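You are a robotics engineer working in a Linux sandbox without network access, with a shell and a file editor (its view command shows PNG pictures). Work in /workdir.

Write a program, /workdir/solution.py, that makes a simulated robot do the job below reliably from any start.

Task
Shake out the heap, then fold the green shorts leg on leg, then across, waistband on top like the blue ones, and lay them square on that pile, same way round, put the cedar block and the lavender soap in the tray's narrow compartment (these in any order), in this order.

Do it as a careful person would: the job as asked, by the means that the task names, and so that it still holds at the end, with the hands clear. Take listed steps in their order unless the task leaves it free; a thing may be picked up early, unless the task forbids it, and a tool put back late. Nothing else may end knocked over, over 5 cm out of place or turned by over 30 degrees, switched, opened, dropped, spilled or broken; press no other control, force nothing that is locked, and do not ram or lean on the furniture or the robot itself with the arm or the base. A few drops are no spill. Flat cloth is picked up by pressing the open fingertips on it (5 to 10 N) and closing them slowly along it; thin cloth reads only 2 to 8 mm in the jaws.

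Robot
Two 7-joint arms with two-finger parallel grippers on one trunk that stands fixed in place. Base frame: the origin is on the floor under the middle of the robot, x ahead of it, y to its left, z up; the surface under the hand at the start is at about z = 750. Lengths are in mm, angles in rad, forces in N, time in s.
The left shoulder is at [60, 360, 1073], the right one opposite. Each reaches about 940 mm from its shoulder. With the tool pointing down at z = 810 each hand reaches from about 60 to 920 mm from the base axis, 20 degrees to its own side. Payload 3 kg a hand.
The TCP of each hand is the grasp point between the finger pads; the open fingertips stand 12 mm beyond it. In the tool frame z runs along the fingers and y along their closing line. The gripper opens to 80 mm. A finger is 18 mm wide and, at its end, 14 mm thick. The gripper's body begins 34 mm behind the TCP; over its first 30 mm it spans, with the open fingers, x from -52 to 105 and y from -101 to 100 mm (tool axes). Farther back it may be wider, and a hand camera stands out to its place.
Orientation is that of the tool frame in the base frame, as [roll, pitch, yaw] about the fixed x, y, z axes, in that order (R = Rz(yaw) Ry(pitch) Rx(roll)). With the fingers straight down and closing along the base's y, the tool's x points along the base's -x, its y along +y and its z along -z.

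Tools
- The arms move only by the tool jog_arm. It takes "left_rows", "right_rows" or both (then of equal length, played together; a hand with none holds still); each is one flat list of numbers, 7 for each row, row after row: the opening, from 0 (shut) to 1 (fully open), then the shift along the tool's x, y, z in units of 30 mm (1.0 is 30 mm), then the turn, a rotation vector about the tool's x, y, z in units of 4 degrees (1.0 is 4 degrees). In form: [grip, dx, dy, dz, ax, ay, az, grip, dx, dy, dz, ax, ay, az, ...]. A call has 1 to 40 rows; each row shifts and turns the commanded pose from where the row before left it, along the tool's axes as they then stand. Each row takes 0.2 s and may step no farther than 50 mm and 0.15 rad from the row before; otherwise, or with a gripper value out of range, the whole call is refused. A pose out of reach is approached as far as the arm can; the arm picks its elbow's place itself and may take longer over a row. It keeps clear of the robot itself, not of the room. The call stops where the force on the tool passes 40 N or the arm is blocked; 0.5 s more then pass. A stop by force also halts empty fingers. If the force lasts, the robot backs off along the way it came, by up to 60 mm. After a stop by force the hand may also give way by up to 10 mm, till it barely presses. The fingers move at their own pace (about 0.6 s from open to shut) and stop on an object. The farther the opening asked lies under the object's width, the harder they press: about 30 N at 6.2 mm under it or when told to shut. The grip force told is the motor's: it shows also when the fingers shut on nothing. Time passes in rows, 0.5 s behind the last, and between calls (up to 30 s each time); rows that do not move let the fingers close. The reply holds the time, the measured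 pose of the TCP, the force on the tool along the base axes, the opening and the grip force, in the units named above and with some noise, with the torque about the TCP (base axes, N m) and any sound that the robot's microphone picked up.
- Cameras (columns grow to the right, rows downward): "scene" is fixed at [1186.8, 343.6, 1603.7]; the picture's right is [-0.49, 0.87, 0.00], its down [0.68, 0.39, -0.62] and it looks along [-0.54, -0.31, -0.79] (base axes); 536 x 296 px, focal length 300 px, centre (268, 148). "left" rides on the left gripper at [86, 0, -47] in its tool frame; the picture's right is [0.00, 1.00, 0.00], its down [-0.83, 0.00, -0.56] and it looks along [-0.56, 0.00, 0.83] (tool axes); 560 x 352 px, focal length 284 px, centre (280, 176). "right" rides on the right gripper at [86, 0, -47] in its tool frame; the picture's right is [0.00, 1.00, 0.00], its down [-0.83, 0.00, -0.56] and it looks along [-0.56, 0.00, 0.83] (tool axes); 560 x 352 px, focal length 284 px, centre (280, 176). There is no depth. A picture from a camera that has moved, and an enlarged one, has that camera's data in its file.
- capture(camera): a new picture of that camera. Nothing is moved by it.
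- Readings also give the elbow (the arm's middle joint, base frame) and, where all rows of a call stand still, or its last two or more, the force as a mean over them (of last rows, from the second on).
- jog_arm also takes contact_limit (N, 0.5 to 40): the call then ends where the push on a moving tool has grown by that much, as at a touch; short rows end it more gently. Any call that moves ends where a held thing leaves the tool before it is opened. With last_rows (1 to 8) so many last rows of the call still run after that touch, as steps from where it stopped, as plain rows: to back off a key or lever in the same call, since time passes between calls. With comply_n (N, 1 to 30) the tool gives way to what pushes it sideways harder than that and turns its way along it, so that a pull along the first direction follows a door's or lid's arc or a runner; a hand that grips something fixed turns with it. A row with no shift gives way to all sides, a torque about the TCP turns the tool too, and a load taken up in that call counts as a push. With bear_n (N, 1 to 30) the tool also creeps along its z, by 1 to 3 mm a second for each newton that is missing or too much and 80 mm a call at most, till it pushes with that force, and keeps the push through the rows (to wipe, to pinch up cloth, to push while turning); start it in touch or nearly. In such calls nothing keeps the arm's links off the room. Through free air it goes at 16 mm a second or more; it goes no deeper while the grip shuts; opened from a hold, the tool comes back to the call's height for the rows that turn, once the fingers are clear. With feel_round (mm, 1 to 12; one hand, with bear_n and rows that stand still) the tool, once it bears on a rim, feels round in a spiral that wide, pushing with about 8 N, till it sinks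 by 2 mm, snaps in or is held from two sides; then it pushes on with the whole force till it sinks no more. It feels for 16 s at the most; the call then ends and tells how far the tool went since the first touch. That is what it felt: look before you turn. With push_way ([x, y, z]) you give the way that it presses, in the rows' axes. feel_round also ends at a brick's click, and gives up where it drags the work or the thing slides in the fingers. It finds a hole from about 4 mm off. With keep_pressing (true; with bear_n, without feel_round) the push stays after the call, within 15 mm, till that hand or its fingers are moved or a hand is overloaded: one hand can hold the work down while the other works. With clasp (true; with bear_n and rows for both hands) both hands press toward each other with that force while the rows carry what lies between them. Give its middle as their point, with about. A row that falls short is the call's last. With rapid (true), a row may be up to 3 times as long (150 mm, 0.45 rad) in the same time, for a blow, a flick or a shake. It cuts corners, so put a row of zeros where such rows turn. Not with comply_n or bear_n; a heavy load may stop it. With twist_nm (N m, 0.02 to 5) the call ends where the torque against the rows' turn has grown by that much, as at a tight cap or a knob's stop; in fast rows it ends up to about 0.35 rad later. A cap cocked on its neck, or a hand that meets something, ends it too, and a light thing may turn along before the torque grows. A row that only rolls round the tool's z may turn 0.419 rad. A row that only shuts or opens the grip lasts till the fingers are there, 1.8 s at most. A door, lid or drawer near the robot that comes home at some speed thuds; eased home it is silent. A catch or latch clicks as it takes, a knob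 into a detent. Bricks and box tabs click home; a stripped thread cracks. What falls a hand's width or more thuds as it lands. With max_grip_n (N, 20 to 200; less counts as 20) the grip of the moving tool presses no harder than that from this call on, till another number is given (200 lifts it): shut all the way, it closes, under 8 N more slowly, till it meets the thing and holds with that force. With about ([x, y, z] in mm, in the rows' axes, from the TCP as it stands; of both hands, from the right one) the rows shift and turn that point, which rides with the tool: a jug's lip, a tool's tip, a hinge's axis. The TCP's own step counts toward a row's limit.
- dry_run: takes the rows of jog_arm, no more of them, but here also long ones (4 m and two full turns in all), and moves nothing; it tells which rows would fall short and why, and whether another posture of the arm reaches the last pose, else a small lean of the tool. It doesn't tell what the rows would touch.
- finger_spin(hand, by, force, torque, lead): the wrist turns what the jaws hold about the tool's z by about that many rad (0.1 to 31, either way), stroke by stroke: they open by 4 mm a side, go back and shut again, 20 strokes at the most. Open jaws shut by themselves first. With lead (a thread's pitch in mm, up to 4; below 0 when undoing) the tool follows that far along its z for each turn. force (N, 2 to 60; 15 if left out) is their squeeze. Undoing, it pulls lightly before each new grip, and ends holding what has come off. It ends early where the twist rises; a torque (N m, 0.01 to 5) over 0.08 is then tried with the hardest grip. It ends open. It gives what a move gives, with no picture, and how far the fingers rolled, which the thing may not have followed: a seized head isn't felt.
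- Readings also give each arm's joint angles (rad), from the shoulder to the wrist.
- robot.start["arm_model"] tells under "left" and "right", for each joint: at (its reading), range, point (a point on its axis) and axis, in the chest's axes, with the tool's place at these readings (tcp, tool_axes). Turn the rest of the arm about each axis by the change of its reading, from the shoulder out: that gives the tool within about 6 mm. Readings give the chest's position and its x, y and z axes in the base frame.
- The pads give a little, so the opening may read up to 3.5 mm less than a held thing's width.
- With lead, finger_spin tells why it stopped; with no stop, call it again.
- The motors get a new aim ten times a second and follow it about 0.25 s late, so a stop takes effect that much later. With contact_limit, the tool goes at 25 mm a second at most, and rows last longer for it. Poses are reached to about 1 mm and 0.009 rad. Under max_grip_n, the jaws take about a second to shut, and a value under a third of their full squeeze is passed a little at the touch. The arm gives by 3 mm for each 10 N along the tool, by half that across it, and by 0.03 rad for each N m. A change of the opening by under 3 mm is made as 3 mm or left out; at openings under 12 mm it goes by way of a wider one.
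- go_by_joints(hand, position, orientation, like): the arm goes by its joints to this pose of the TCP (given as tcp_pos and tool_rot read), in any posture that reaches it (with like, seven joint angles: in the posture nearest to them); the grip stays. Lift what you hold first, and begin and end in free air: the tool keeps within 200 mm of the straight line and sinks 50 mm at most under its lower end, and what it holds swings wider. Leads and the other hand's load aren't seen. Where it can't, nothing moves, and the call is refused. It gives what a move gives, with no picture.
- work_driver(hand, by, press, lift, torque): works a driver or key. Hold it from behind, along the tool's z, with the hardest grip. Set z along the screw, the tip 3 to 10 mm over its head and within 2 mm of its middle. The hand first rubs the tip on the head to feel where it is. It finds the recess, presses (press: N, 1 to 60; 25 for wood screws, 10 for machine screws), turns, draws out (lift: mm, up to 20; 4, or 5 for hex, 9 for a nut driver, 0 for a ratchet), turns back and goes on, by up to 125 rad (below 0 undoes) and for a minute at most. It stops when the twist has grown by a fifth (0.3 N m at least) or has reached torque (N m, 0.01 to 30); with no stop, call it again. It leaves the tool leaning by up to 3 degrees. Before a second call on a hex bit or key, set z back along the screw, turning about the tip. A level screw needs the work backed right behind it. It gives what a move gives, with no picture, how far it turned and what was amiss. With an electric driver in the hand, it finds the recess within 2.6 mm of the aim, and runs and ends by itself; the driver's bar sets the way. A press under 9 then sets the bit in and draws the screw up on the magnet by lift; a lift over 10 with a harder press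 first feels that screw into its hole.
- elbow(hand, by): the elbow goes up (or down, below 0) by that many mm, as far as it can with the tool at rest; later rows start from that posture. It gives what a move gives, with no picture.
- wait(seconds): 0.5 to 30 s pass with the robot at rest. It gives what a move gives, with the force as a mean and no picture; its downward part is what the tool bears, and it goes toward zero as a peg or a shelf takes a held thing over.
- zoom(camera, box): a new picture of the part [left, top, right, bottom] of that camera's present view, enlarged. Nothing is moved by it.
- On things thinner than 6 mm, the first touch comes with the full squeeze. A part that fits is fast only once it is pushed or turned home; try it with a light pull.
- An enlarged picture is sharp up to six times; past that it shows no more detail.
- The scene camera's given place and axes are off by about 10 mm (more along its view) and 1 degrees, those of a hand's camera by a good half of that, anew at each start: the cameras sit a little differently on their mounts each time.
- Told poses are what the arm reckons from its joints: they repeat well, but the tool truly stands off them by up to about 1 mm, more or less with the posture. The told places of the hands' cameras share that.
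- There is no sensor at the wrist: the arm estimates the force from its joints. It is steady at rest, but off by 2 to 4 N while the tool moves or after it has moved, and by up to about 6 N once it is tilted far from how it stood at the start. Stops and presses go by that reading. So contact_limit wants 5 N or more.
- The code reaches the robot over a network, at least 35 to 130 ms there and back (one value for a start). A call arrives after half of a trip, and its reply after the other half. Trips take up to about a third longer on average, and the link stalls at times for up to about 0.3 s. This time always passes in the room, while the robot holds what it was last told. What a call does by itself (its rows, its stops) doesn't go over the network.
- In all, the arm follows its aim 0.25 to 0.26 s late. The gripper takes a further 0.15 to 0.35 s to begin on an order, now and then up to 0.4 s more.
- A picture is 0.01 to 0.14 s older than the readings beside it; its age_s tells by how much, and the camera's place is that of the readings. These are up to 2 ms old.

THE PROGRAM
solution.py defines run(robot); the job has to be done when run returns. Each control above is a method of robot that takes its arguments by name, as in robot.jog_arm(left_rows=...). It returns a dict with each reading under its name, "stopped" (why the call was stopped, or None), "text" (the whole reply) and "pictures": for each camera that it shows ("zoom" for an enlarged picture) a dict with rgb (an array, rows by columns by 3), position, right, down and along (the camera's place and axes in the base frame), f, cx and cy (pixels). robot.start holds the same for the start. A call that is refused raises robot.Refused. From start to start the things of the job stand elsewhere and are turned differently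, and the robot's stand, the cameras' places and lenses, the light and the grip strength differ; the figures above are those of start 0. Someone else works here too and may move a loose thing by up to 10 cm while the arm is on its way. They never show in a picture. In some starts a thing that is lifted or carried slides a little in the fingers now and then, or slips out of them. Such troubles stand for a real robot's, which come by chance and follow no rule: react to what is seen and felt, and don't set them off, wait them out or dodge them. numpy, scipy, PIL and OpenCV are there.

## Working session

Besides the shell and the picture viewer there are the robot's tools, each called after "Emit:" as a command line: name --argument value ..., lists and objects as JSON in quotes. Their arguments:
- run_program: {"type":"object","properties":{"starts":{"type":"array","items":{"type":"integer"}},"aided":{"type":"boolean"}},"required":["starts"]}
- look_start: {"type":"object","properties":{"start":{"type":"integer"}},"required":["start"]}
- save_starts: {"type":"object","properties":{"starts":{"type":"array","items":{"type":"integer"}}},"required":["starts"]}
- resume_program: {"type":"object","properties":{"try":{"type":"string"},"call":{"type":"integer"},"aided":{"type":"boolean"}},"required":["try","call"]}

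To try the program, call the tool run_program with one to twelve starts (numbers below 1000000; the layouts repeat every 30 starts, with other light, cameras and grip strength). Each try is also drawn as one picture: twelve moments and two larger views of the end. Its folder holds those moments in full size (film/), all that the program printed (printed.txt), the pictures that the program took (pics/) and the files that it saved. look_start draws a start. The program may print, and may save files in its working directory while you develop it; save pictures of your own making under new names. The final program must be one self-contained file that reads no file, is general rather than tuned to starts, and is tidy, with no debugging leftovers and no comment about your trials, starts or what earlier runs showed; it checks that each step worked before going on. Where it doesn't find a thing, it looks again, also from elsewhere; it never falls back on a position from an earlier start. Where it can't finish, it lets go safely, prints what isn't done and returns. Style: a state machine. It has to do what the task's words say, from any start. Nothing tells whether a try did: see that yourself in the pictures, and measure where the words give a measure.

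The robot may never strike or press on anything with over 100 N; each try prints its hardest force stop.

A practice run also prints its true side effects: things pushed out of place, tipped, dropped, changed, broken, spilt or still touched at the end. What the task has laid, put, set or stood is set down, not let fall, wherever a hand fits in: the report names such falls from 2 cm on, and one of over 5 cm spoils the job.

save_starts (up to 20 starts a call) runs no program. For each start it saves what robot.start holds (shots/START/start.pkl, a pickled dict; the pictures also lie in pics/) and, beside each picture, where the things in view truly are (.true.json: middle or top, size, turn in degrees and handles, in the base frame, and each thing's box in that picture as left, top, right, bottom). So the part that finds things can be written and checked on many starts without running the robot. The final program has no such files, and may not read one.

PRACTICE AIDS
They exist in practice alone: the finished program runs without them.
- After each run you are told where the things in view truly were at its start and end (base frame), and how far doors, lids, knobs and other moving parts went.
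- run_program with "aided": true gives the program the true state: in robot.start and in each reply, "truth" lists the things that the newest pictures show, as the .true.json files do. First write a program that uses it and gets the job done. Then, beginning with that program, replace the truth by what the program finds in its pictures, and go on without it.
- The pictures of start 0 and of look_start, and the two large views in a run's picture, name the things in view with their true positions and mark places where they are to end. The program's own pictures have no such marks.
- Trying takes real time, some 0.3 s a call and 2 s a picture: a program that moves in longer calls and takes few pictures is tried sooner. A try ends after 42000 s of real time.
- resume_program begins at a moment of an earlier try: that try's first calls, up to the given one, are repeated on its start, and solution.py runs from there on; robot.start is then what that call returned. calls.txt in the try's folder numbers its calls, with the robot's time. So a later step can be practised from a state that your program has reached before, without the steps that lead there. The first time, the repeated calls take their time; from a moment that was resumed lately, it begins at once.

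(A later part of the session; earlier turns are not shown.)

```bash
cd /workdir && ls dev && wc -l dev/core.py dev/vis.py dev/cal.py dev/cloth.py dev/job.py && cat dev/job.py
```

```text
b.sh
cal.py
chain.py
chopt.py
chopt2.py
cloth.py
cloth_old.py
col.npz
col.py
col2.py
core.py
d.sh
data.py
dbg.py
dbg2.py
e1.py
e10.py
e10m.py
e11.py
e12.py
e12m.py
e13.py
e2.py
e3.py
e4.py
e5.py
e6.py
e7.py
e8.py
e8m.py
e9.py
job.py
job_old.py
l.sh
lib0.py
m0.png
m1.png
m2.png
mk.sh
mock.py
mont.py
room1.txt
room4.py
show.py
t.py
t2.py
t3.py
tcal.py
tile.py
troom.py
v.png
v1.py
v10.py
v2.py
v3.py
v4.py
v5.py
v6.py
v7.py
v8.py
v9.py
v_a.png
var.py
vis.py
w.sh
ww.py
  286 dev/core.py
  173 dev/vis.py
   70 dev/cal.py
  230 dev/cloth.py
  676 dev/job.py
 1435 total


# ---------------------------------------------------------------- the job

# Views are (eye, target, yaw) of a hand's camera.
SURVEY = [{"left": ([600, 300, 1200], [600, 0, 750], -90), "right": ([600, -520, 1150], [600, -280, 750], 90)},
          {"left": ([720, 130, 1180], [560, 20, 750], -180), "right": ([740, -330, 1150], [580, -330, 750], 180)},
          {"left": ([380, 190, 1330], [600, 190, 750], 0), "right": ([470, -340, 1200], [580, -340, 750], 0)}]
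OVERVIEW = SURVEY[-1]
SIDE_VIEW = ([480, -400, 950], [480, 0, 950], 90)
TAIL_VIEW = ([520, -230, 1130], [520, 60, 750], 90)
BLOCK_VIEWS = [(380, 120, 1080), (330, 300, 1150), (330, -60, 1150), (200, 130, 1080)]
BLOCK_SPOTS = {"cedar block": -45.0, "lavender soap": 75.0}

BITE = 30.0                # how far inside a corner the fingers pinch
WAIST_BITE = 25.0
INSET = 18.0               # how far inside an edge they pinch
PRESS = 7.0
WIDEST = {"waist": 345.0, "seam": 450.0, "hems": 500.0, "ends": 500.0}
TENSION = 8.0              # keeps both layers of the waistband together; more rolls it over
DRAW_IN = [(460, 320), (420, 275), (320, 170), (200, 70), (100, 45), (80, 28)]
SWING = [(-76, 307), (41, 318), (157, 328), (146, 230), (143, 117), (92, 93), (61, 69), (31, 46), (0, 24)]
FOLD_REST = np.array([-250.0, -138.0])     # in the pile's frame, the point between the hands as they let go
NEAT = 22.0                # how far an edge or a size of the folded shorts may be off the pile's
PATIENCE = {"survey": 4, "look": 45, "seek_block": 14, "take_block": 20}
FOLDINGS = 4


class Mishap(Exception):
    """A step did not work out; the hands let go and the job looks afresh."""


def view(hand, eye, target, yaw):
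    pos, rot = camera_pose(np.array(eye, float), target, yaw)
    own, tilt = yaw_and_tilt(hand, pos, rot)
    return Way(pos, yaw + wrap(own - yaw), tilt, 1.0)


def above(hand, xy, yaw, grip):
    """The waypoint that puts a hand's camera straight over a place, as near that yaw as the arm allows."""
    for off in sorted(range(-180, 180, 15), key=abs):
        for lean in (20.0, 32.0):
            tilt = -lean * direction(yaw + off)
            rot = orientation(yaw + off, tilt)
            pos = at(xy, TABLE_Z + 240.0) - rot @ CAMERA_AT
            if attainable(hand, pos, rot) and abs(wrist_yaw(hand, pos, yaw + off) - yaw - off) < 1.0:
                return Way(pos, yaw + off, tilt, grip)
    raise Mishap("a place is out of reach")


def apart(pair):
    return np.linalg.norm(pair[0].tip - pair[1].tip)


class Job:
    """A state machine: each state is a method that returns the next one, or None at the end."""

    def __init__(self, robot):
        self.arms = Arms(robot)
        self.visits = Counter()
        self.recover = self.survey
        self.mount = {hand: np.zeros(6) for hand in HANDS}
        self.near = self.left = self.tray = self.pile = None
        self.blocks = {}
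        self.cloth = self.pinches = self.hold = self.yaws = self.apex = None
        self.lays = ["heap"]           # by what hold the shorts were laid down, each time
        self.held = []                 # where the hands last let go of them
        self.missed = []               # tips at which the heap was pinched
        self.misses = self.shakes = 0
        self.span = self.length = 0.0
        self.neat = False
        self.loose = list(BLOCKS)
        self.block = self.carry = None

    def run(self):
        state = self.survey
        while state:
            name = state.__name__
            self.visits[name] += 1
            if self.visits[name] > PATIENCE.get(name, 100):
                break
            state = self.step(state)
        self.report()

    def step(self, state):
        try:
            return state()
        except (Mishap, self.arms.robot.Refused):
            return self.recover

    def report(self):
        undone = [f"put the {name} in the narrow compartment" for name in self.loose]
        if not self.neat:
            undone.insert(0, "fold the green shorts and lay them square on the pile")
        if not self.visits["shake_out"]:
            undone.insert(0, "shake out the heap")
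        print("Not done: " + "; ".join(undone) + "." if undone else "The job is done.")

    # ------------------------------------------------------------ moving and seeing

    def go(self, ways, **options):
        if not self.arms.move(ways, **options):
            raise Mishap("a move was stopped")

    def travel(self, ways):
        """Takes empty hands up from the work and then to their places."""
        routes = {}
        for hand, way in ways.items():
            pos = self.arms.aim[hand][0]
            routes[hand] = [Way(at(pos, max(pos[2], TABLE_Z + 125.0))), way]
        if all(np.allclose(route[0].pos, self.arms.aim[h][0]) for h, route in routes.items()):
            routes = {h: route[1:] for h, route in routes.items()}
        return self.arms.move(routes, step=100.0)

    def overview(self):
        self.travel({hand: view(hand, *OVERVIEW[hand]) for hand in HANDS})
        self.unwind()

    def unwind(self):
        for hand in HANDS:
            if self.arms.pos(hand)[2] > TABLE_Z + 300.0:
                self.arms.unwind(hand)

    def see(self, hand):
        return remounted(self.arms.picture(hand), self.mount[hand])

    def see_cloth(self, from_far):
        """The shorts on the table. Raised parts show truest from straight above them."""
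        middle = np.mean(self.lane())
        far = ([self.near + 400.0, middle, 1330.0], [self.near + 205.0, middle, TABLE_Z], -180.0)
        for eye in (far, OVERVIEW["left"]) if from_far else (OVERVIEW["left"], far):
            self.travel({"left": view("left", *eye), "right": view("right", *OVERVIEW["right"])})
            self.unwind()
            pic = self.see("left")
            self.note_blocks(pic)
            self.cloth = find_cloth(pic, self.table_map())
            if self.cloth:
                return self.cloth
        self.cloth = self.see_packet()
        return self.cloth

    def see_packet(self):
        x, y = self.tray.origin
        return find_cloth(self.see("right"), Map(x - 260, x + 260, y - 320, y + 320, 1.5), 20000.0, PILE_Z + 15.0)

    def see_pile(self, pic):
        tray = find_tray(pic, self.near)
        pile = tray and find_pile(pic, tray)
        if pile:
            self.tray, self.pile = tray, pile
        return bool(pile)

    def note_blocks(self, pic):
        grid = self.block_map()
        allowed = self.tray.distance(grid.xy) > 2.0
        seen = {name: find_block(pic, name, grid, allowed) for name in self.loose}
        self.blocks.update({name: block for name, block in seen.items() if block})
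        return seen

    def see_block(self, pic, name):
        """The block as the picture shows it, on the table or in the narrow compartment."""
        grid = self.block_map()
        return (self.note_blocks(pic).get(name)
                or find_block(pic, name, grid, self.narrow().distance(grid.xy) < 12.0, TABLE_Z + TRAY_FLOOR))

    # ------------------------------------------------------------ the room

    def narrow(self):
        return Box(self.tray.world([0.0, NARROW_AT]), self.tray.yaw, NARROW)

    def stowed(self, block):
        return block is not None and self.narrow().distance(block.corners()).max() < 5.0

    def stack(self, height, margin=20.0):
        return Box(self.pile.world(-FOLDED / 2), self.pile.yaw, [*FOLDED + margin, PILE_Z + height - TABLE_Z])

    def obstacles(self):
        return [self.tray, self.stack(4.0, 0.0), *self.blocks.values()]

    def lane(self):
        """The right and left bounds of the free part of the table."""
        return max(box.corners()[:, 1].max() for box in self.obstacles()), self.left

    def table_map(self):
        return Map(self.near - 60.0, self.near + 720.0, self.tray.origin[1] - 150.0, self.left + 80.0, 2.0)

    def block_map(self):
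        return Map(self.near + 10.0, self.near + 640.0, -700.0, 300.0, 1.5)

    # ------------------------------------------------------------ handling cloth

    def holds(self, hand):
        return self.arms.grip[hand] == 0.0 and self.arms.gap(hand) > 0.8

    def check_hold(self, *hands):
        if not all(self.holds(hand) for hand in hands):
            raise Mishap("the cloth is not in the fingers")

    def pinch_corner(self, hand, corner, later=0.0, bite=BITE):
        """A pinch just inside the corner, or deeper where the table's edge or a thing is too near."""
        for deeper in (0.0, 10.0, 20.0):
            xy = corner.tip + (bite + deeper) * corner.inward
            on_table = xy[0] > self.near + 22.0 and xy[1] < self.left - 22.0
            pinch = on_table and plan_pinch(hand, xy, heading(corner.inward) + 90.0, self.obstacles(), later)
            if pinch:
                pinch.corner, pinch.bite = corner, bite
                return pinch
        return None

    def choose(self, pinches, hold):
        """Takes on a pair of pinches as the next hold, if both hands can make theirs."""
        if not all(pinches.values()):
            return False
        self.pinches, self.hold, self.apex = pinches, hold, None
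        return True

    def choose_corners(self, corners, hold):
        """Shares two corners out to the hands."""
        corners = sorted(corners, key=lambda c: -c.tip[1] - 0.2 * c.tip[0])
        for order in (corners, corners[::-1]) if apart(corners) > 290.0 else ():
            across = heading(order[1].tip - order[0].tip)
            if abs(wrap(across + 90.0)) > 115.0:
                continue
            pinches = {}
            for hand, corner, toward in zip(HANDS, order, (across, across + 180.0)):
                later = wrap(-90.0 - across) - 45.0 * SIDE[hand] - wrap(heading(corner.inward) - toward)
                pinches[hand] = self.pinch_corner(hand, corner, later, WAIST_BITE if hold == "waist" else BITE)
            if self.choose(pinches, hold):
                return True
        return False

    def choose_waist(self, frame):
        return self.choose_corners([self.cloth.waist_corner(frame, side) for side in (1, -1)], "waist")

    def choose_hems(self, frame):
        return self.choose_corners([self.cloth.hem_corner(frame, side) for side in (1, -1)], "hems")

    def choose_tips(self, hold):
        """The tip that hung free and one that was held: the hems lie farthest apart, a side seam lies straight."""
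        def freedom(corner):
            return min(np.linalg.norm(corner.tip - xy) for xy in self.held)

        tips = self.cloth.tips()
        pairs = [(a, b) for i, a in enumerate(tips) for b in tips[:i] if max(freedom(a), freedom(b)) > 150.0]
        pairs = sorted((pair for pair in pairs if apart(pair) > 400.0), key=apart, reverse=True)
        if hold == "seam":
            pairs = [pair for pair in pairs if apart(pair) < 530.0 and self.cloth.spans(*pair)]
        if not any(self.choose_corners(pair, hold) for pair in pairs[:3]):
            return False
        self.apex = max(HANDS, key=lambda hand: freedom(self.pinches[hand].corner))
        return True

    def choose_middle_line(self, frame):
        line = self.cloth.middle_line(frame)
        return line is not None and self.choose(
            {hand: plan_pinch(hand, xy, frame.yaw + 90.0, self.obstacles(), 90.0, 0.0, 80.0, facing=facing)
             for hand, xy, facing in zip(HANDS, line, (180.0, 0.0))}, "legs")

    def choose_cross_line(self, frame):
        return self.choose({hand: plan_pinch(hand, frame.world(edge - [0.0, INSET * SIDE[hand]]), frame.yaw,
                                             self.obstacles(), leeway=0.0, facing=frame.yaw - 90.0 * SIDE[hand])
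                            for hand, edge in self.cloth.cross_line(frame).items()}, "fold")

    def aim(self, pinches):
        """Looks at each corner from straight above, where its height doesn't shift it."""
        self.travel({h: above(h, p.corner.tip, p.yaw, p.opening / 80.0) for h, p in pinches.items()})
        better = {}
        for hand, pinch in pinches.items():
            x, y = pinch.corner.tip
            cloth = find_cloth(self.see(hand), Map(x - 130, x + 130, y - 130, y + 130, 1.5), 1500.0)
            corner = cloth and cloth.corner(-pinch.corner.inward, pinch.corner.tip, 60.0)
            if corner is None or np.linalg.norm(corner.tip - pinch.corner.tip) > 62.0:
                raise Mishap("the corner is no longer there")
            corner.inward = unit(corner.inward + pinch.corner.inward)
            better[hand] = self.pinch_corner(hand, corner, pinch.later, pinch.bite) or pinch
        return better

    def hover(self, pinches):
        if not self.travel({h: Way(p.pos + 75.0 * UP, p.yaw, p.tilt, p.opening / 80.0) for h, p in pinches.items()}):
            raise Mishap("a hand did not get over the cloth")

    def press(self, pinches, force=PRESS, settle=3):
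        """Presses the open fingertips on the cloth and closes them slowly along it."""
        arms = self.arms
        self.go({h: [Way(p.pos + 40.0 * UP), Way(p.pos - 12.0 * p.rot[:, 2])] for h, p in pinches.items()}, step=30.0)
        arms.play({h: [(*arms.aim[h], p.opening / 80.0 * part) for part in [1.0] * settle + [0.75, 0.5, 0.25, 0.0]]
                   for h, p in pinches.items()}, bear_n=force)
        if arms.last["stopped"]:
            arms.play({h: [(*arms.aim[h], 0.0)] * 2 for h in pinches})
        self.check_hold(*pinches)

    def pinch(self, pinches, **options):
        self.hover(pinches)
        self.press(pinches, **options)

    def gather(self, hand, pinch):
        """Draws the cloth under the open fingertips half way together, and leaves it there."""
        self.go({hand: [Way(pinch.pos + 40.0 * UP), Way(pinch.pos - 10.0 * pinch.rot[:, 2])]}, step=30.0)
        self.arms.play({hand: [(*self.arms.aim[hand], g) for g in (1.0, 1.0, 1.0, 0.8, 0.6, 0.45, 0.45)]}, bear_n=6.0)
        self.go({hand: [Way(pinch.pos + 25.0 * UP), Way(pinch.pos + 50.0 * UP, grip=1.0)]}, step=25.0)

    def release(self, hands, opening=36.0, rise=0.0):
        self.arms.move({hand: Way(self.arms.aim[hand][0] + rise * UP, grip=opening / 80.0) for hand in hands})

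    def shake(self, hands, stroke, times):
        arms = self.arms
        arms.play({h: [(arms.aim[h][0] + stroke * k, arms.aim[h][1], 0.0) for k in (1, 1, 0, 0) * times]
                   for h in hands}, rapid=True)
        self.check_hold(*hands)
< truncated lines 383-457 >
...- old) < 30.0 for old in self.missed))
        for corner in tips:
            pinch = self.pinch_corner("left", corner)
            if pinch:
                self.missed.append(corner.tip)
                self.pinch({"left": pinch})
                self.shakes = 0
                return self.shake_out
        return self.fetch

    def fetch(self):
        """Takes the shorts by their middle, wherever they lie, to bring them back to the open table."""
        xy = self.cloth.middle
        floor = TABLE_Z + 25.0 + max(box.size[2] * (box.distance(xy) < 50.0) for box in self.obstacles())
        for hand in HANDS if xy[1] > 0.0 else HANDS[::-1]:
            pinch = plan_pinch(hand, xy, 90.0, [], floor=floor)
            if pinch:
                self.pinch({hand: pinch}, settle=10)
                self.go({hand: Way(pinch.pos + 100.0 * UP)})
                return self.let_go
        return None

    def shake_out(self):
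        """Shakes the shorts from the left hand and trails them out, their lowest tip last."""
        arms = self.arms
        right, left = self.lane()
        top = np.array([self.near + 150.0, right + 110.0, 1460.0])
        self.laid("heap")
        self.go({"left": [Way(arms.aim["left"][0] + 120.0 * UP), Way(top, -90.0, UPRIGHT)],
                 "right": [Way(), view("right", *SIDE_VIEW)]}, step=75.0)
        self.shake(["left"], -90.0 * UP, 2)
        self.shakes += 1
        self.length = hanging_length(self.see("right"), arms.pos("left"))
        if self.length is None:
            raise Mishap("the shorts do not hang from the hand")
        low = at(top, min(TABLE_Z + self.length + 25.0, top[2]))
        end = np.array([top[0] + 70.0, left - 140.0, max(low[2] - 190.0, TABLE_Z + 100.0)])
        self.go({"left": [Way(low), Way(end)], "right": [Way(), view("right", *TAIL_VIEW)]})
        self.check_hold("left")
        if self.length > 600.0 or self.shakes > 2 or self.shakes > 1 and self.length > 530.0:
            return self.take_tail
        return self.change_hold

    def change_hold(self):
        """Lays the shorts down and takes them by the tip that hung lowest."""
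        self.go({"left": Way([self.near + 420.0, self.left - 170.0, TABLE_Z + 70.0])}, step=70.0)
        self.release(["left"], 60.0)
        pinch = self.pinch_corner("left", self.tail())
        if pinch is None:
            return self.look
        self.travel({"left": Way(at(self.arms.aim["left"][0], TABLE_Z + 220.0)), "right": view("right", *SIDE_VIEW)})
        self.pinch({"left": pinch})
        return self.shake_out

    def take_tail(self):
        """The right hand takes the tip that hung lowest, so that both ends are held."""
        pinch = self.pinch_corner("right", self.tail(), 45.0)
        if pinch is None:
            raise Mishap("the lowest tip is out of reach")
        self.pinch({"right": pinch})
        self.span, self.hold, self.apex = 0.86 * self.length, "ends", None
        self.yaws = {"left": -135.0, "right": pinch.yaw + pinch.later}
        return self.spread

    def take_corners(self):
        pinches = self.aim(self.pinches)
        self.yaws = {hand: pinch.yaw + pinch.later for hand, pinch in pinches.items()}
        self.span = np.linalg.norm(pinches["left"].xy - pinches["right"].xy) - 25.0
        self.pinch(pinches)
        return self.spread

    def spread(self):
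        """Shakes the shorts out between both hands and draws them onto the table over its edge."""
        arms = self.arms
        right, left = self.lane()
        widest = min(WIDEST[self.hold], left - right - 100.0)
        middle = min(max(self.tray.corners()[:, 1].max() + 320.0, right + 45.0 + widest / 2), left - 25.0 - widest / 2)

        def both(span, *points):
            return {h: [Way([self.near + x, middle + span / 2 * SIDE[h], TABLE_Z + z], self.yaws[h], UPRIGHT)
                        for x, z in points] for h in HANDS}

        ways = both(np.clip(self.span, 260.0, widest - 40.0), (190.0, 590.0))
        self.go({h: [Way(arms.aim[h][0] + 90.0 * UP)] + ways[h] for h in HANDS}, step=60.0, hold=2)
        self.check_hold(*HANDS)
        taut = not arms.move(both(widest, (190.0, 590.0)), step=5.0, contact_limit=5.0)
        tension = (arms.force("right") - arms.force("left"))[1] / 2
        stretch = np.clip(1.8 * (TENSION - tension), 0.0, 12.0) if self.hold == "waist" else -8.0
        span = np.linalg.norm(arms.pos("left") - arms.pos("right")) + taut * stretch
        if self.apex and span < LENGTH:
            # Held along a side seam, the shorts hang out beyond the hand that has the waistband.
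            middle = np.clip(middle - 55.0 * SIDE[self.apex], right + 45.0 + span / 2, left - 25.0 - span / 2)
        self.go(both(span, (190.0, 590.0)))
        self.shake(HANDS, np.array([-100.0, 0.0, 0.0]), 2)
        self.go(both(span, (-60.0, 580.0)), step=35.0, hold=3)
        self.check_hold(*HANDS)
        self.go(both(span, (-55.0, 170.0), (80.0, 60.0), (430.0, 55.0), (458.0, 26.0)))
        self.check_hold(*HANDS)
        self.laid(self.hold)
        self.release(HANDS)
        arms.move({hand: Way(arms.aim[hand][0] + [35.0, 0.0, 25.0]) for hand in HANDS}, step=25.0)
        return self.look

    def let_go(self):
        """Sets down whatever cloth is still held: where it is, or from the air in the middle of the table."""
        arms = self.arms
        self.misses += 1
        holding = [hand for hand in HANDS if self.holds(hand)]
        if all(arms.pos(hand)[2] < TABLE_Z + 32.0 for hand in holding):
            holding = []
        empty = [hand for hand in HANDS if hand not in holding]
        if empty:
            self.release(empty, 60.0, 8.0)
            self.travel({h: Way([520.0, 430.0 * SIDE[h], 1150.0], -90.0 * SIDE[h], UPRIGHT) for h in empty})
        if holding:
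            shift = [self.near + 230.0, np.mean(self.lane())] - np.mean([arms.pos(h)[:2] for h in holding], 0)
            arms.move({h: [Way(at(arms.pos(h), 1430.0)), Way(at(arms.pos(h)[:2] + shift, 1430.0), tilt=UPRIGHT),
                           Way(at(arms.pos(h)[:2] + shift, TABLE_Z + 80.0))] for h in holding}, step=60.0)
            self.laid("heap")
            self.release(holding, 60.0)
        return self.look

    # ------------------------------------------------------------ states: folding

    def fold_legs(self):
        """Lifts the shorts by their middle line, so that leg hangs on leg, and lays them down so."""
        self.hover(self.pinches)
        self.lays.append("creased")
        self.gather("right", self.pinches["right"])
        self.press(self.pinches)
        y = self.left - 130.0 - np.linalg.norm(self.pinches["left"].xy - self.pinches["right"].xy) / 2
        self.go(self.together(self.lift_off(340.0)[:-1] + [(self.near + 400.0, y, 350.0, 90.0)]), hold=2)
        self.check_hold(*HANDS)
        self.shake(HANDS, np.array([-70.0, 0.0, 0.0]), 2)
        self.go(self.together([(self.near + x, y, height, 90.0) for x, height in DRAW_IN]), step=40.0)
        self.check_hold(*HANDS)
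        self.laid("heap")
        self.release(HANDS)
        return self.check_legs

    def check_legs(self):
        if self.see_cloth(False) is None:
            return self.look
        gap, frame = self.cloth.fit(LEG_ON_LEG)
        smooth = gap < 9.5 and self.cloth.area > 0.96 * LEG_ON_LEG.area
        return self.fold_across if smooth and self.choose_cross_line(frame) else self.lift_heap

    def fold_across(self):
        """Picks the shorts up along the line of the cross fold, so that both halves hang down."""
        self.see_pile(self.see("right"))
        self.pinch(self.pinches, force=8.0)
        self.go(self.together(self.lift_off(PILE_Z - TABLE_Z + SWING[0][1])), hold=1)
        self.check_hold(*HANDS)
        return self.lay_on_pile

    def lay_on_pile(self):
        """Swings the hanging halves out over the pile and lays them down, the fold last."""
        arms = self.arms
        ready, *swing = [(*self.pile.world(FOLD_REST + [ahead, 0.0]), PILE_Z - TABLE_Z + height, self.pile.yaw + 90.0)
                         for ahead, height in SWING]
        tilts = {"left": tilt_toward(self.pile.origin - SHOULDER["left"][:2], 25.0), "right": np.array([12.0, 0.0])}
        self.go(self.together([ready], tilts), step=30.0, hold=8)
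        self.check_hold(*HANDS)
        arms.play({h: [(way.pos, within_reach(h, way.pos, orientation(way.yaw, way.tilt)), 0.0) for way in ways]
                   for h, ways in self.together(swing, tilts).items()}, rapid=True)
        self.release(HANDS, 30.0)
        arms.move({h: Way(arms.aim[h][0] + at(self.pile.axes[0] * -45.0, 35.0)) for h in HANDS}, step=20.0)
        return self.check_pile

    def check_pile(self):
        """Measures the folded shorts against the pile; if they are off, they are folded anew."""
        self.overview()
        self.cloth = self.see_packet()
        if self.cloth is None:
            return self.look
        local = self.pile.local(self.cloth.outline)
        low, high = local.min(0) - PACKET.corners.min(0), local.max(0) - PACKET.corners.max(0)
        self.neat = abs(np.array([low, high, high - low])).max() < NEAT and self.cloth.fit(PACKET)[0] < 9.0
        if not self.neat and self.visits["check_pile"] < FOLDINGS:
            return self.fetch
        self.recover = self.put_back
        return self.seek_block

    # ------------------------------------------------------------ states: the blocks

    def plan_block(self, name, block):
        """To the narrow compartment, or to the open table first where no one grip serves both ends."""
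        others = [self.tray, self.stack(40.0)] + [box for other, box in self.blocks.items() if other != name]
        spot = Frame(self.tray.world([BLOCK_SPOTS[name], NARROW_AT]), self.tray.yaw)
        clear = Frame(self.tray.world([150.0, TRAY[1] / 2 + 150.0]), self.tray.yaw)
        return (plan_carry(block, spot, TRAY_FLOOR, others, [self.stack(48.0)])
                or plan_carry(block, clear, 0.0, others, others))

    def holds_block(self):
        return self.arms.grip["right"] == 0.0 and self.arms.gap("right") > 15.0

    def set_down(self, pos):
        """Lowers the block till it bears. True if it got down to that place."""
        self.arms.move({"right": Way(pos - 6.0 * UP)}, step=4.0, contact_limit=7.0)
        return self.arms.pos("right")[2] < pos[2] + 9.0

    def seek_block(self):
        """Looks for the next block, from several places till it is seen."""
        if not self.loose:
            return self.check_blocks
        for x, y, z in BLOCK_VIEWS:
            eye = np.array([self.near + x, self.tray.origin[1] + y, z])
            self.travel({"right": view("right", eye, at(eye[:2] + [0.0, 60.0], TABLE_Z), 90.0)})
            self.block = self.see_block(self.see("right"), self.loose[0])
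            if self.block:
                return self.take_block
        self.loose.reverse()
        return self.seek_block

    def take_block(self):
        """Comes over the block, makes sure that it is still there, and grips it."""
        arms, name, block = self.arms, self.loose[0], self.block
        if self.stowed(block):
            self.blocks.pop(self.loose.pop(0), None)
            return self.seek_block
        carry = self.plan_block(name, block)
        if carry:
            self.travel({"right": Way(carry.take.pos + 100.0 * UP, carry.take.yaw, carry.take.tilt, carry.take.grip)})
            self.block = self.see_block(self.see("right"), name)
            if self.block is None:
                return self.seek_block
            if np.linalg.norm(block.origin - self.block.origin) > 8.0:
                return self.take_block
            carry = self.plan_block(name, self.block) or carry
        if carry is None:
            self.loose.reverse()
            return self.seek_block
        self.carry, take = carry, carry.take
        self.go({"right": [Way(take.pos + 95.0 * UP, take.yaw, take.tilt, take.grip), Way(take.pos + 34.0 * UP)]},
                step=30.0)
        arms.move({"right": Way(take.pos)}, step=5.0, contact_limit=8.0)
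        if arms.pos("right")[2] > take.pos[2] + 6.0:
            raise Mishap("the fingers came down on something")
        arms.move({"right": Way(grip=0.0)}, hold=1)
        if abs(arms.gap("right") - carry.width) > 7.0:
            raise Mishap("the block is not in the fingers")
        return self.put_block

    def put_block(self):
        """Carries the block low, round the pile, and sets it down in the narrow compartment."""
        take, put = self.carry.take, self.carry.put
        height = take.pos[2] + 48.0
        start, end = self.tray.local(take.pos), self.tray.local(put.pos)
        beside = max(start[1], end[1], TRAY[1] / 2 + 30.0)
        self.go({"right": [Way(at(take.pos, height)), Way(at(self.tray.world([start[0], beside]), height)),
                           Way(at(self.tray.world([end[0], beside]), height), put.yaw, put.tilt),
                           Way(at(put.pos, height))]}, step=30.0)
        for aside in (0.0, 8.0, -8.0):
            pos = put.pos + at(self.tray.axes[1] * aside, 0.0)
            self.go({"right": [Way(at(self.arms.aim["right"][0], pos[2] + 28.0)), Way(pos + 28.0 * UP)]}, step=30.0)
            if not self.holds_block():
                raise Mishap("the block has slipped")
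            if self.set_down(pos):
                self.release(["right"], 80.0 * take.grip)
                self.go({"right": Way(pos + 100.0 * UP)}, step=35.0)
                self.block = self.see_block(self.see("right"), self.loose[0])
                return self.take_block if self.block else self.seek_block
        raise Mishap("the block does not go in")

    def put_back(self):
        """Sets a block that is still in the fingers down where it was taken."""
        arms = self.arms
        if self.holds_block():
            take, here = self.carry.take, arms.pos("right")
            if np.linalg.norm((here - take.pos)[:2]) > 10.0:
                height = take.pos[2] + 90.0
                arms.move({"right": [Way(at(here, height)), Way(at(take.pos, height), take.yaw, take.tilt),
                                     Way(take.pos + 30.0 * UP)]}, step=30.0)
            self.set_down(take.pos)
        if self.carry and arms.grip["right"] == 0.0:
            self.release(["right"], 80.0 * self.carry.take.grip)
        arms.move({"right": Way(arms.pos("right") + 70.0 * UP)}, step=35.0)
        return self.seek_block

    def check_blocks(self):
        """Sees that both blocks lie in the narrow compartment, and takes the hands clear."""
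        middle = self.narrow().origin
        self.travel({"right": view("right", at(middle, 1120.0), at(middle + [0.0, 40.0], TABLE_Z), 90.0)})
        pic = self.see("right")
        self.loose = [name for name in BLOCKS if not self.stowed(self.see_block(pic, name))]
        if self.loose:
            return self.seek_block
        self.overview()
        return None


def run(robot):
    Job(robot).run()
```

```bash
cd /workdir && sed -n 283,362p dev/job.py
```

```text
        """Presses the open fingertips on the cloth and closes them slowly along it."""
        arms = self.arms
        self.go({h: [Way(p.pos + 40.0 * UP), Way(p.pos - 12.0 * p.rot[:, 2])] for h, p in pinches.items()}, step=30.0)
        arms.play({h: [(*arms.aim[h], p.opening / 80.0 * part) for part in [1.0] * settle + [0.75, 0.5, 0.25, 0.0]]
                   for h, p in pinches.items()}, bear_n=force)
        if arms.last["stopped"]:
            arms.play({h: [(*arms.aim[h], 0.0)] * 2 for h in pinches})
        self.check_hold(*pinches)

    def pinch(self, pinches, **options):
        self.hover(pinches)
        self.press(pinches, **options)

    def gather(self, hand, pinch):
        """Draws the cloth under the open fingertips half way together, and leaves it there."""
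        self.go({hand: [Way(pinch.pos + 40.0 * UP), Way(pinch.pos - 10.0 * pinch.rot[:, 2])]}, step=30.0)
        self.arms.play({hand: [(*self.arms.aim[hand], g) for g in (1.0, 1.0, 1.0, 0.8, 0.6, 0.45, 0.45)]}, bear_n=6.0)
        self.go({hand: [Way(pinch.pos + 25.0 * UP), Way(pinch.pos + 50.0 * UP, grip=1.0)]}, step=25.0)

    def release(self, hands, opening=36.0, rise=0.0):
        self.arms.move({hand: Way(self.arms.aim[hand][0] + rise * UP, grip=opening / 80.0) for hand in hands})

    def shake(self, hands, stroke, times):
        arms = self.arms
        arms.play({h: [(arms.aim[h][0] + stroke * k, arms.aim[h][1], 0.0) for k in (1, 1, 0, 0) * times]
                   for h in hands}, rapid=True)
        self.check_hold(*hands)

    def together(self, stations, tilts=None):
        """Waypoints that take both pinches through stations (x, y, height, heading) of the line between them."""
        line = self.pinches["left"].xy - self.pinches["right"].xy
        half = np.linalg.norm(line) / 2
        return {h: [Way(at(np.array([x, y]) + half * SIDE[h] * direction(yaw), TABLE_Z + height),
                        self.pinches[h].yaw + wrap(yaw - heading(line)), tilts[h] if tilts else UPRIGHT)
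                    for x, y, height, yaw in stations] for h in HANDS}

    def lift_off(self, height):
        """Stations that raise both pinches from the table and turn them till the hands are side by side."""
        left, right = (self.pinches[hand].xy for hand in HANDS)
        start = heading(left - right)
        return [(*(left + right) / 2, max(height * rise, 70.0), start + wrap(90.0 - start) * part)
                for rise, part in ((0.2, 0.0), (0.5, 0.22), (0.8, 0.5), (1.0, 0.75), (1.0, 1.0))]

    def laid(self, hold):
        self.lays.append(hold)
        self.held = [self.arms.pos(hand)[:2] for hand in HANDS]
        self.misses = 0

    def tail(self):
        cloth = find_cloth(self.see("right"), self.table_map())
        if cloth is None:
            raise Mishap("the shorts are not in view")
        return cloth.corner([-0.15, -1.0])

    # ------------------------------------------------------------ states: shaking out

    def survey(self):
        """Trues up the hand cameras and finds the table, the tray, the pile and the blocks."""
        shift = np.array([30.0, -25.0, 30.0]) * (self.visits["survey"] - 1)
        views = [(h, pic) for h, pic in self.arms.robot.start["pictures"].items() if h in HANDS]
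        for poses in SURVEY:
            self.travel({h: view(h, eye + shift, target, yaw) for h, (eye, target, yaw) in poses.items()})
            views += [(hand, self.arms.picture(hand)) for hand in HANDS]
        self.mount = mount_errors(views)
        pics = [remounted(pic, self.mount[hand]) for hand, pic in views]
        edges = find_table(pics[-2])
        if edges is None:
            raise Mishap("the table is not in view")
        self.near, self.left = edges
        if not any(self.see_pile(pic) for pic in pics[::-2]):
            raise Mishap("the tray with its pile is not in view")
        for pic in pics:
            self.note_blocks(pic)
        self.recover = self.let_go
        return self.look

    def look(self):
        """Sees how the shorts lie and picks the hold that takes them furthest."""
        last = self.lays[-1]
        cloth = self.see_cloth(last == "waist")
```

```bash
cd /workdir && cat dev/core.py
```

```text
from collections import Counter
from contextlib import suppress

import cv2
import numpy as np
from scipy import ndimage, optimize
from scipy.spatial import cKDTree
from scipy.spatial.transform import Rotation

HANDS = ("left", "right")
SIDE = {"left": 1.0, "right": -1.0}
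OTHER = {"left": "right", "right": "left"}
SHOULDER = {"left": np.array([60.0, 360.0, 1073.0]), "right": np.array([60.0, -360.0, 1073.0])}
TABLE_Z = 750.0
TIP = 12.0                 # the fingertips stand this far beyond the TCP
WRIST_BACK = 207.0         # from the TCP back to the wrist, along the tool
WRIST_OFFSET = 88.0        # from the tool's axis to the wrist's centre
WRIST_REACH = 695.0        # shoulder to wrist centre, with a margin
WRIST_NEAR = 275.0         # the same with the elbow folded
CAMERA_AT = np.array([86.0, 0.0, -47.0])
CAMERA_AXES = np.array([[0.0, 1.0, 0.0], [-0.8268, 0.0, -0.5625], [-0.5625, 0.0, 0.8268]]).T
BODY = np.array([[x, y, -34.0] for x in (-52, 0, 45) for y in (-100, -50, 0, 50, 100)]
                + [[105.0, y, -34.0] for y in (-25, 25)])
UP = np.array([0.0, 0.0, 1.0])
UPRIGHT = np.zeros(2)
EASY_POSTURE = [0.0, 0.0, 0.0, 2.0, 0.0, 1.0, 0.0]

TRAY = np.array([340.0, 440.0, 24.0])
TRAY_FLOOR = 6.0
NARROW_AT = 169.0          # from the tray's middle to that of its narrow compartment
NARROW = np.array([324.0, 86.0, 24.0])
PILE_Z = TABLE_Z + 36.0
FOLDED = np.array([265.0, 285.0])
BLOCKS = {"cedar block": ("cedar", (70.0, 40.0, 22.0)), "lavender soap": ("soap", (66.0, 42.0, 24.0))}


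# ---------------------------------------------------------------- geometry

def unit(v):
    v = np.asarray(v, float)
    return v / max(np.linalg.norm(v), 1e-9)


def heading(v):
    return float(np.degrees(np.arctan2(v[1], v[0])))


def direction(degrees):
    return np.array([np.cos(np.radians(degrees)), np.sin(np.radians(degrees))])


def wrap(degrees, period=360.0):
    return (degrees + period / 2) % period - period / 2


def left_of(v):
    return np.array([-v[1], v[0]])


def at(xy, z):
    return np.array([xy[0], xy[1], z], float)


def turn(axis, degrees):
    return Rotation.from_rotvec(unit(axis) * np.radians(degrees)).as_matrix()


def down(yaw):
    """Fingers down. At yaw 0 they close along y and the camera is on the robot's side."""
    return turn(UP, yaw) @ np.diag([-1.0, 1.0, -1.0])


def tip_toward(rot, way, degrees):
    """Swings the fingers toward a level direction."""
    return turn([way[1], -way[0], 0.0], degrees) @ rot


def wrist_state(hand, pos, rot):
    """Distance from the shoulder to the wrist's centre, and the roll of the last joint."""
    back = SHOULDER[hand] - (pos - WRIST_BACK * rot[:, 2])
    inward = unit(back - rot[:, 2] * (back @ rot[:, 2]))
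    roll = np.degrees(np.arctan2(-np.cross(inward, rot[:, 0]) @ rot[:, 2], inward @ rot[:, 0]))
    return np.linalg.norm(back - WRIST_OFFSET * inward), wrap(SIDE[hand] * roll + 45.0) - 45.0


def within_reach(hand, pos, rot):
    """The orientation, leaned outward or inward just as far as it takes to reach the position."""
    outward = unit((pos - SHOULDER[hand])[:2])
    if wrist_state(hand, pos, rot)[0] < WRIST_NEAR:
        outward = -outward
    best = None
    for lean in np.arange(0.0, 71.0, 1.0):
        leaned = tip_toward(rot, outward, lean)
        stretch = wrist_state(hand, pos, leaned)[0]
        excess = max(stretch - WRIST_REACH, WRIST_NEAR - stretch)
        if excess <= 0.0:
            return leaned
        if best is None or excess < best[0]:
            best = excess, leaned
    return best[1]


def lowest_height(rot):
    """How low the TCP may go with the gripper's body still well clear of the table."""
    return TABLE_Z + 14.0 - (BODY @ rot.T)[:, 2].min()


def camera_pose(eye, target, yaw):
    """Tool pose that puts a hand's camera at the eye, looking at the target."""
    along = unit(np.asarray(target, float) - eye)
    right = at(direction(yaw + 90.0), 0.0)
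    right = unit(right - along * (right @ along))
    rot = np.stack([right, np.cross(along, right), along], 1) @ CAMERA_AXES.T
    rot = Rotation.from_matrix(rot).as_matrix()
    return np.asarray(eye, float) - rot @ CAMERA_AT, rot


def project(pic, points):
    rel = np.asarray(points, float) - pic["position"]
    depth = np.maximum(rel @ pic["along"], 1.0)
    return np.stack([pic["cx"] + pic["f"] * (rel @ pic["right"]) / depth,
                     pic["cy"] + pic["f"] * (rel @ pic["down"]) / depth], -1)


def unproject(pic, pixels, z):
    pixels = np.asarray(pixels, float)
    ray = ((pixels[..., :1] - pic["cx"]) * pic["right"]
           + (pixels[..., 1:] - pic["cy"]) * pic["down"]) / pic["f"] + pic["along"]
    return pic["position"] + ray * ((z - pic["position"][2]) / ray[..., 2:])


# ---------------------------------------------------------------- the arms

class Way:
    """A waypoint of one hand. What is left out stays as it was."""

    def __init__(self, pos=None, yaw=None, tilt=None, grip=None):
        self.pos, self.yaw, self.tilt, self.grip = pos, yaw, tilt, grip


def tilt_toward(way, degrees):
    """A tilt: the level vector toward which the fingers swing, as long as the angle."""
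    return unit(way[:2]) * degrees


def orientation(yaw, tilt):
    angle = np.linalg.norm(tilt)
    return tip_toward(down(yaw), tilt, angle) if angle > 1e-6 else down(yaw)


def yaw_and_tilt(hand, pos, rot):
    """Splits an orientation into a tilt and the yaw on the wrist's own side of its limits."""
    angle = np.degrees(np.arccos(np.clip(-rot[2, 2], -1.0, 1.0)))
    tilt = tilt_toward(rot[:2, 2], angle)
    upright = tip_toward(rot, tilt, -angle) if angle > 1e-6 else rot
    return wrist_yaw(hand, pos, heading(-upright[:2, 0])), tilt


def wrist_yaw(hand, pos, yaw):
    middle = heading(pos - SHOULDER[hand]) - 45.0 * SIDE[hand]
    return middle + wrap(yaw - middle)


class Arms:
    """Both arms, moved through waypoints in the base frame."""

    def __init__(self, robot):
        self.robot = robot
        self.last = robot.start
        self.grip = {h: self.gap(h) / 80.0 if self.gap(h) > 15.0 else 0.0 for h in HANDS}
        self.grip = {h: min(g, 1.0) for h, g in self.grip.items()}
        self.aim = {h: (self.pos(h), self.rot(h)) for h in HANDS}
        self.wish = {h: yaw_and_tilt(h, *self.aim[h]) for h in HANDS}

    def pos(self, hand):
        return np.array(self.last[hand + "_tcp_pos"], float)

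    def rot(self, hand):
        return Rotation.from_euler("xyz", self.last[hand + "_tool_rot"]).as_matrix()

    def gap(self, hand):
        return float(self.last[hand + "_finger_gap"])

    def force(self, hand):
        return np.array(self.last[hand + "_force"], float)

    def call(self, name, **arguments):
        reply = getattr(self.robot, name)(**arguments)
        if "left_tcp_pos" in reply:
            self.last = reply
        return reply

    def picture(self, camera):
        return self.call("capture", camera=camera)["pictures"][camera]

    def zoom(self, camera, box):
        return self.call("zoom", camera=camera, box=[int(v) for v in box])["pictures"]["zoom"]

    def unwind(self, hand):
        """Over many moves the shoulder's joints wind up against each other; this takes them back."""
        joints = self.last[hand + "_joint angles"]
        if max(abs(joints[0]), abs(joints[2])) > 0.8:
            with suppress(self.robot.Refused):
                self.call("go_by_joints", hand=hand, position=list(self.last[hand + "_tcp_pos"]),
                          orientation=list(self.last[hand + "_tool_rot"]), like=EASY_POSTURE)
                self.aim[hand] = self.pos(hand), self.rot(hand)

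    def rows(self, hand, track):
        pos, rot = self.aim[hand]
        rows = []
        for next_pos, next_rot, grip in track:
            shift = rot.T @ (next_pos - pos) / 30.0
            spin = Rotation.from_matrix(rot.T @ next_rot).as_rotvec() / np.radians(4.0)
            rows += [float(v) for v in (grip, *shift, *spin)]
            pos, rot = next_pos, next_rot
        return rows

    def play(self, tracks, **options):
        """Plays tracks of (position, orientation, grip). True if all hands got to their ends."""
        length = len(next(iter(tracks.values())))
        for first in range(0, length, 40):
            parts = {h: track[first:first + 40] for h, track in tracks.items()}
            reply = self.call("jog_arm", **{h + "_rows": self.rows(h, p) for h, p in parts.items()},
                              **options)
            arrived = not reply["stopped"]
            for hand, part in parts.items():
                pos, rot, self.grip[hand] = part[-1]
                there = (np.linalg.norm(self.pos(hand) - pos) < 12.0
                         and Rotation.from_matrix(rot.T @ self.rot(hand)).magnitude() < 0.08)
                if there and not reply["stopped"] and "bear_n" not in options:
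                    self.aim[hand] = pos, rot
                else:
                    self.aim[hand] = self.pos(hand), self.rot(hand)
                    if not there and "bear_n" not in options:
                        self.wish[hand] = yaw_and_tilt(hand, *self.aim[hand])
                        arrived = False
            if not arrived:
                return False
        return True

    def plan(self, ways, step, spin):
        state = {h: (self.aim[h][0], *self.wish[h], self.grip[h]) for h in ways}
        tracks = {h: [] for h in ways}
        for leg in zip(*ways.values()):
            goal = {h: tuple(old if new is None else new for old, new in
                             zip(state[h], (w.pos, w.yaw, w.tilt, w.grip))) for h, w in zip(ways, leg)}
            before = {h: tracks[h][-1][1] if tracks[h] else self.aim[h][1] for h in ways}
            count = max(max(np.linalg.norm(np.asarray(goal[h][0]) - state[h][0]) / step,
                            np.hypot(goal[h][1] - state[h][1],
                                     np.linalg.norm(goal[h][2] - state[h][2])) / spin)
                        for h in ways)
            count = max(int(np.ceil(count - 1e-6)), 1)
            samples = {h: [self.sample(h, state[h], goal[h], (i + 1) / count) for i in range(count)]
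                       for h in ways}
            for i in range(count):
                swing = max(np.degrees(Rotation.from_matrix(before[h].T @ samples[h][i][1]).magnitude())
                            for h in ways)
                pieces = max(int(np.ceil(swing / (spin + 0.3))), 1)
                for h in ways:
                    start = tracks[h][-1][0] if tracks[h] else self.aim[h][0]
                    pos, rot, grip = samples[h][i]
                    twist = Rotation.from_matrix(before[h].T @ rot).as_rotvec()
                    tracks[h] += [(start + (pos - start) * t,
                                   before[h] @ Rotation.from_rotvec(twist * t).as_matrix(), grip)
                                  for t in np.arange(1, pieces + 1) / pieces]
                    before[h] = rot
            state = goal
        for h in ways:
            self.wish[h] = state[h][1], np.asarray(state[h][2], float)
        return tracks

    @staticmethod
    def sample(hand, start, goal, t):
        pos, yaw, tilt = (a + (np.asarray(b, float) - a) * t for a, b in zip(start[:3], goal[:3]))
        rot = within_reach(hand, pos, orientation(yaw, tilt))
        return at(pos, max(pos[2], lowest_height(rot))), rot, goal[3]

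    def move(self, ways, step=48.0, hold=0, **options):
        """Moves the named hands together, each through its own list of waypoints."""
        ways = {h: w if isinstance(w, list) else [w] for h, w in ways.items()}
        longest = max(len(w) for w in ways.values())
        ways = {h: w + [Way()] * (longest - len(w)) for h, w in ways.items()}
        if step > 49.0:
            options["rapid"] = True
        tracks = self.plan(ways, step, 17.0 if step > 49.0 else 8.0)
        return self.play({h: t + t[-1:] * hold for h, t in tracks.items()}, **options)
```

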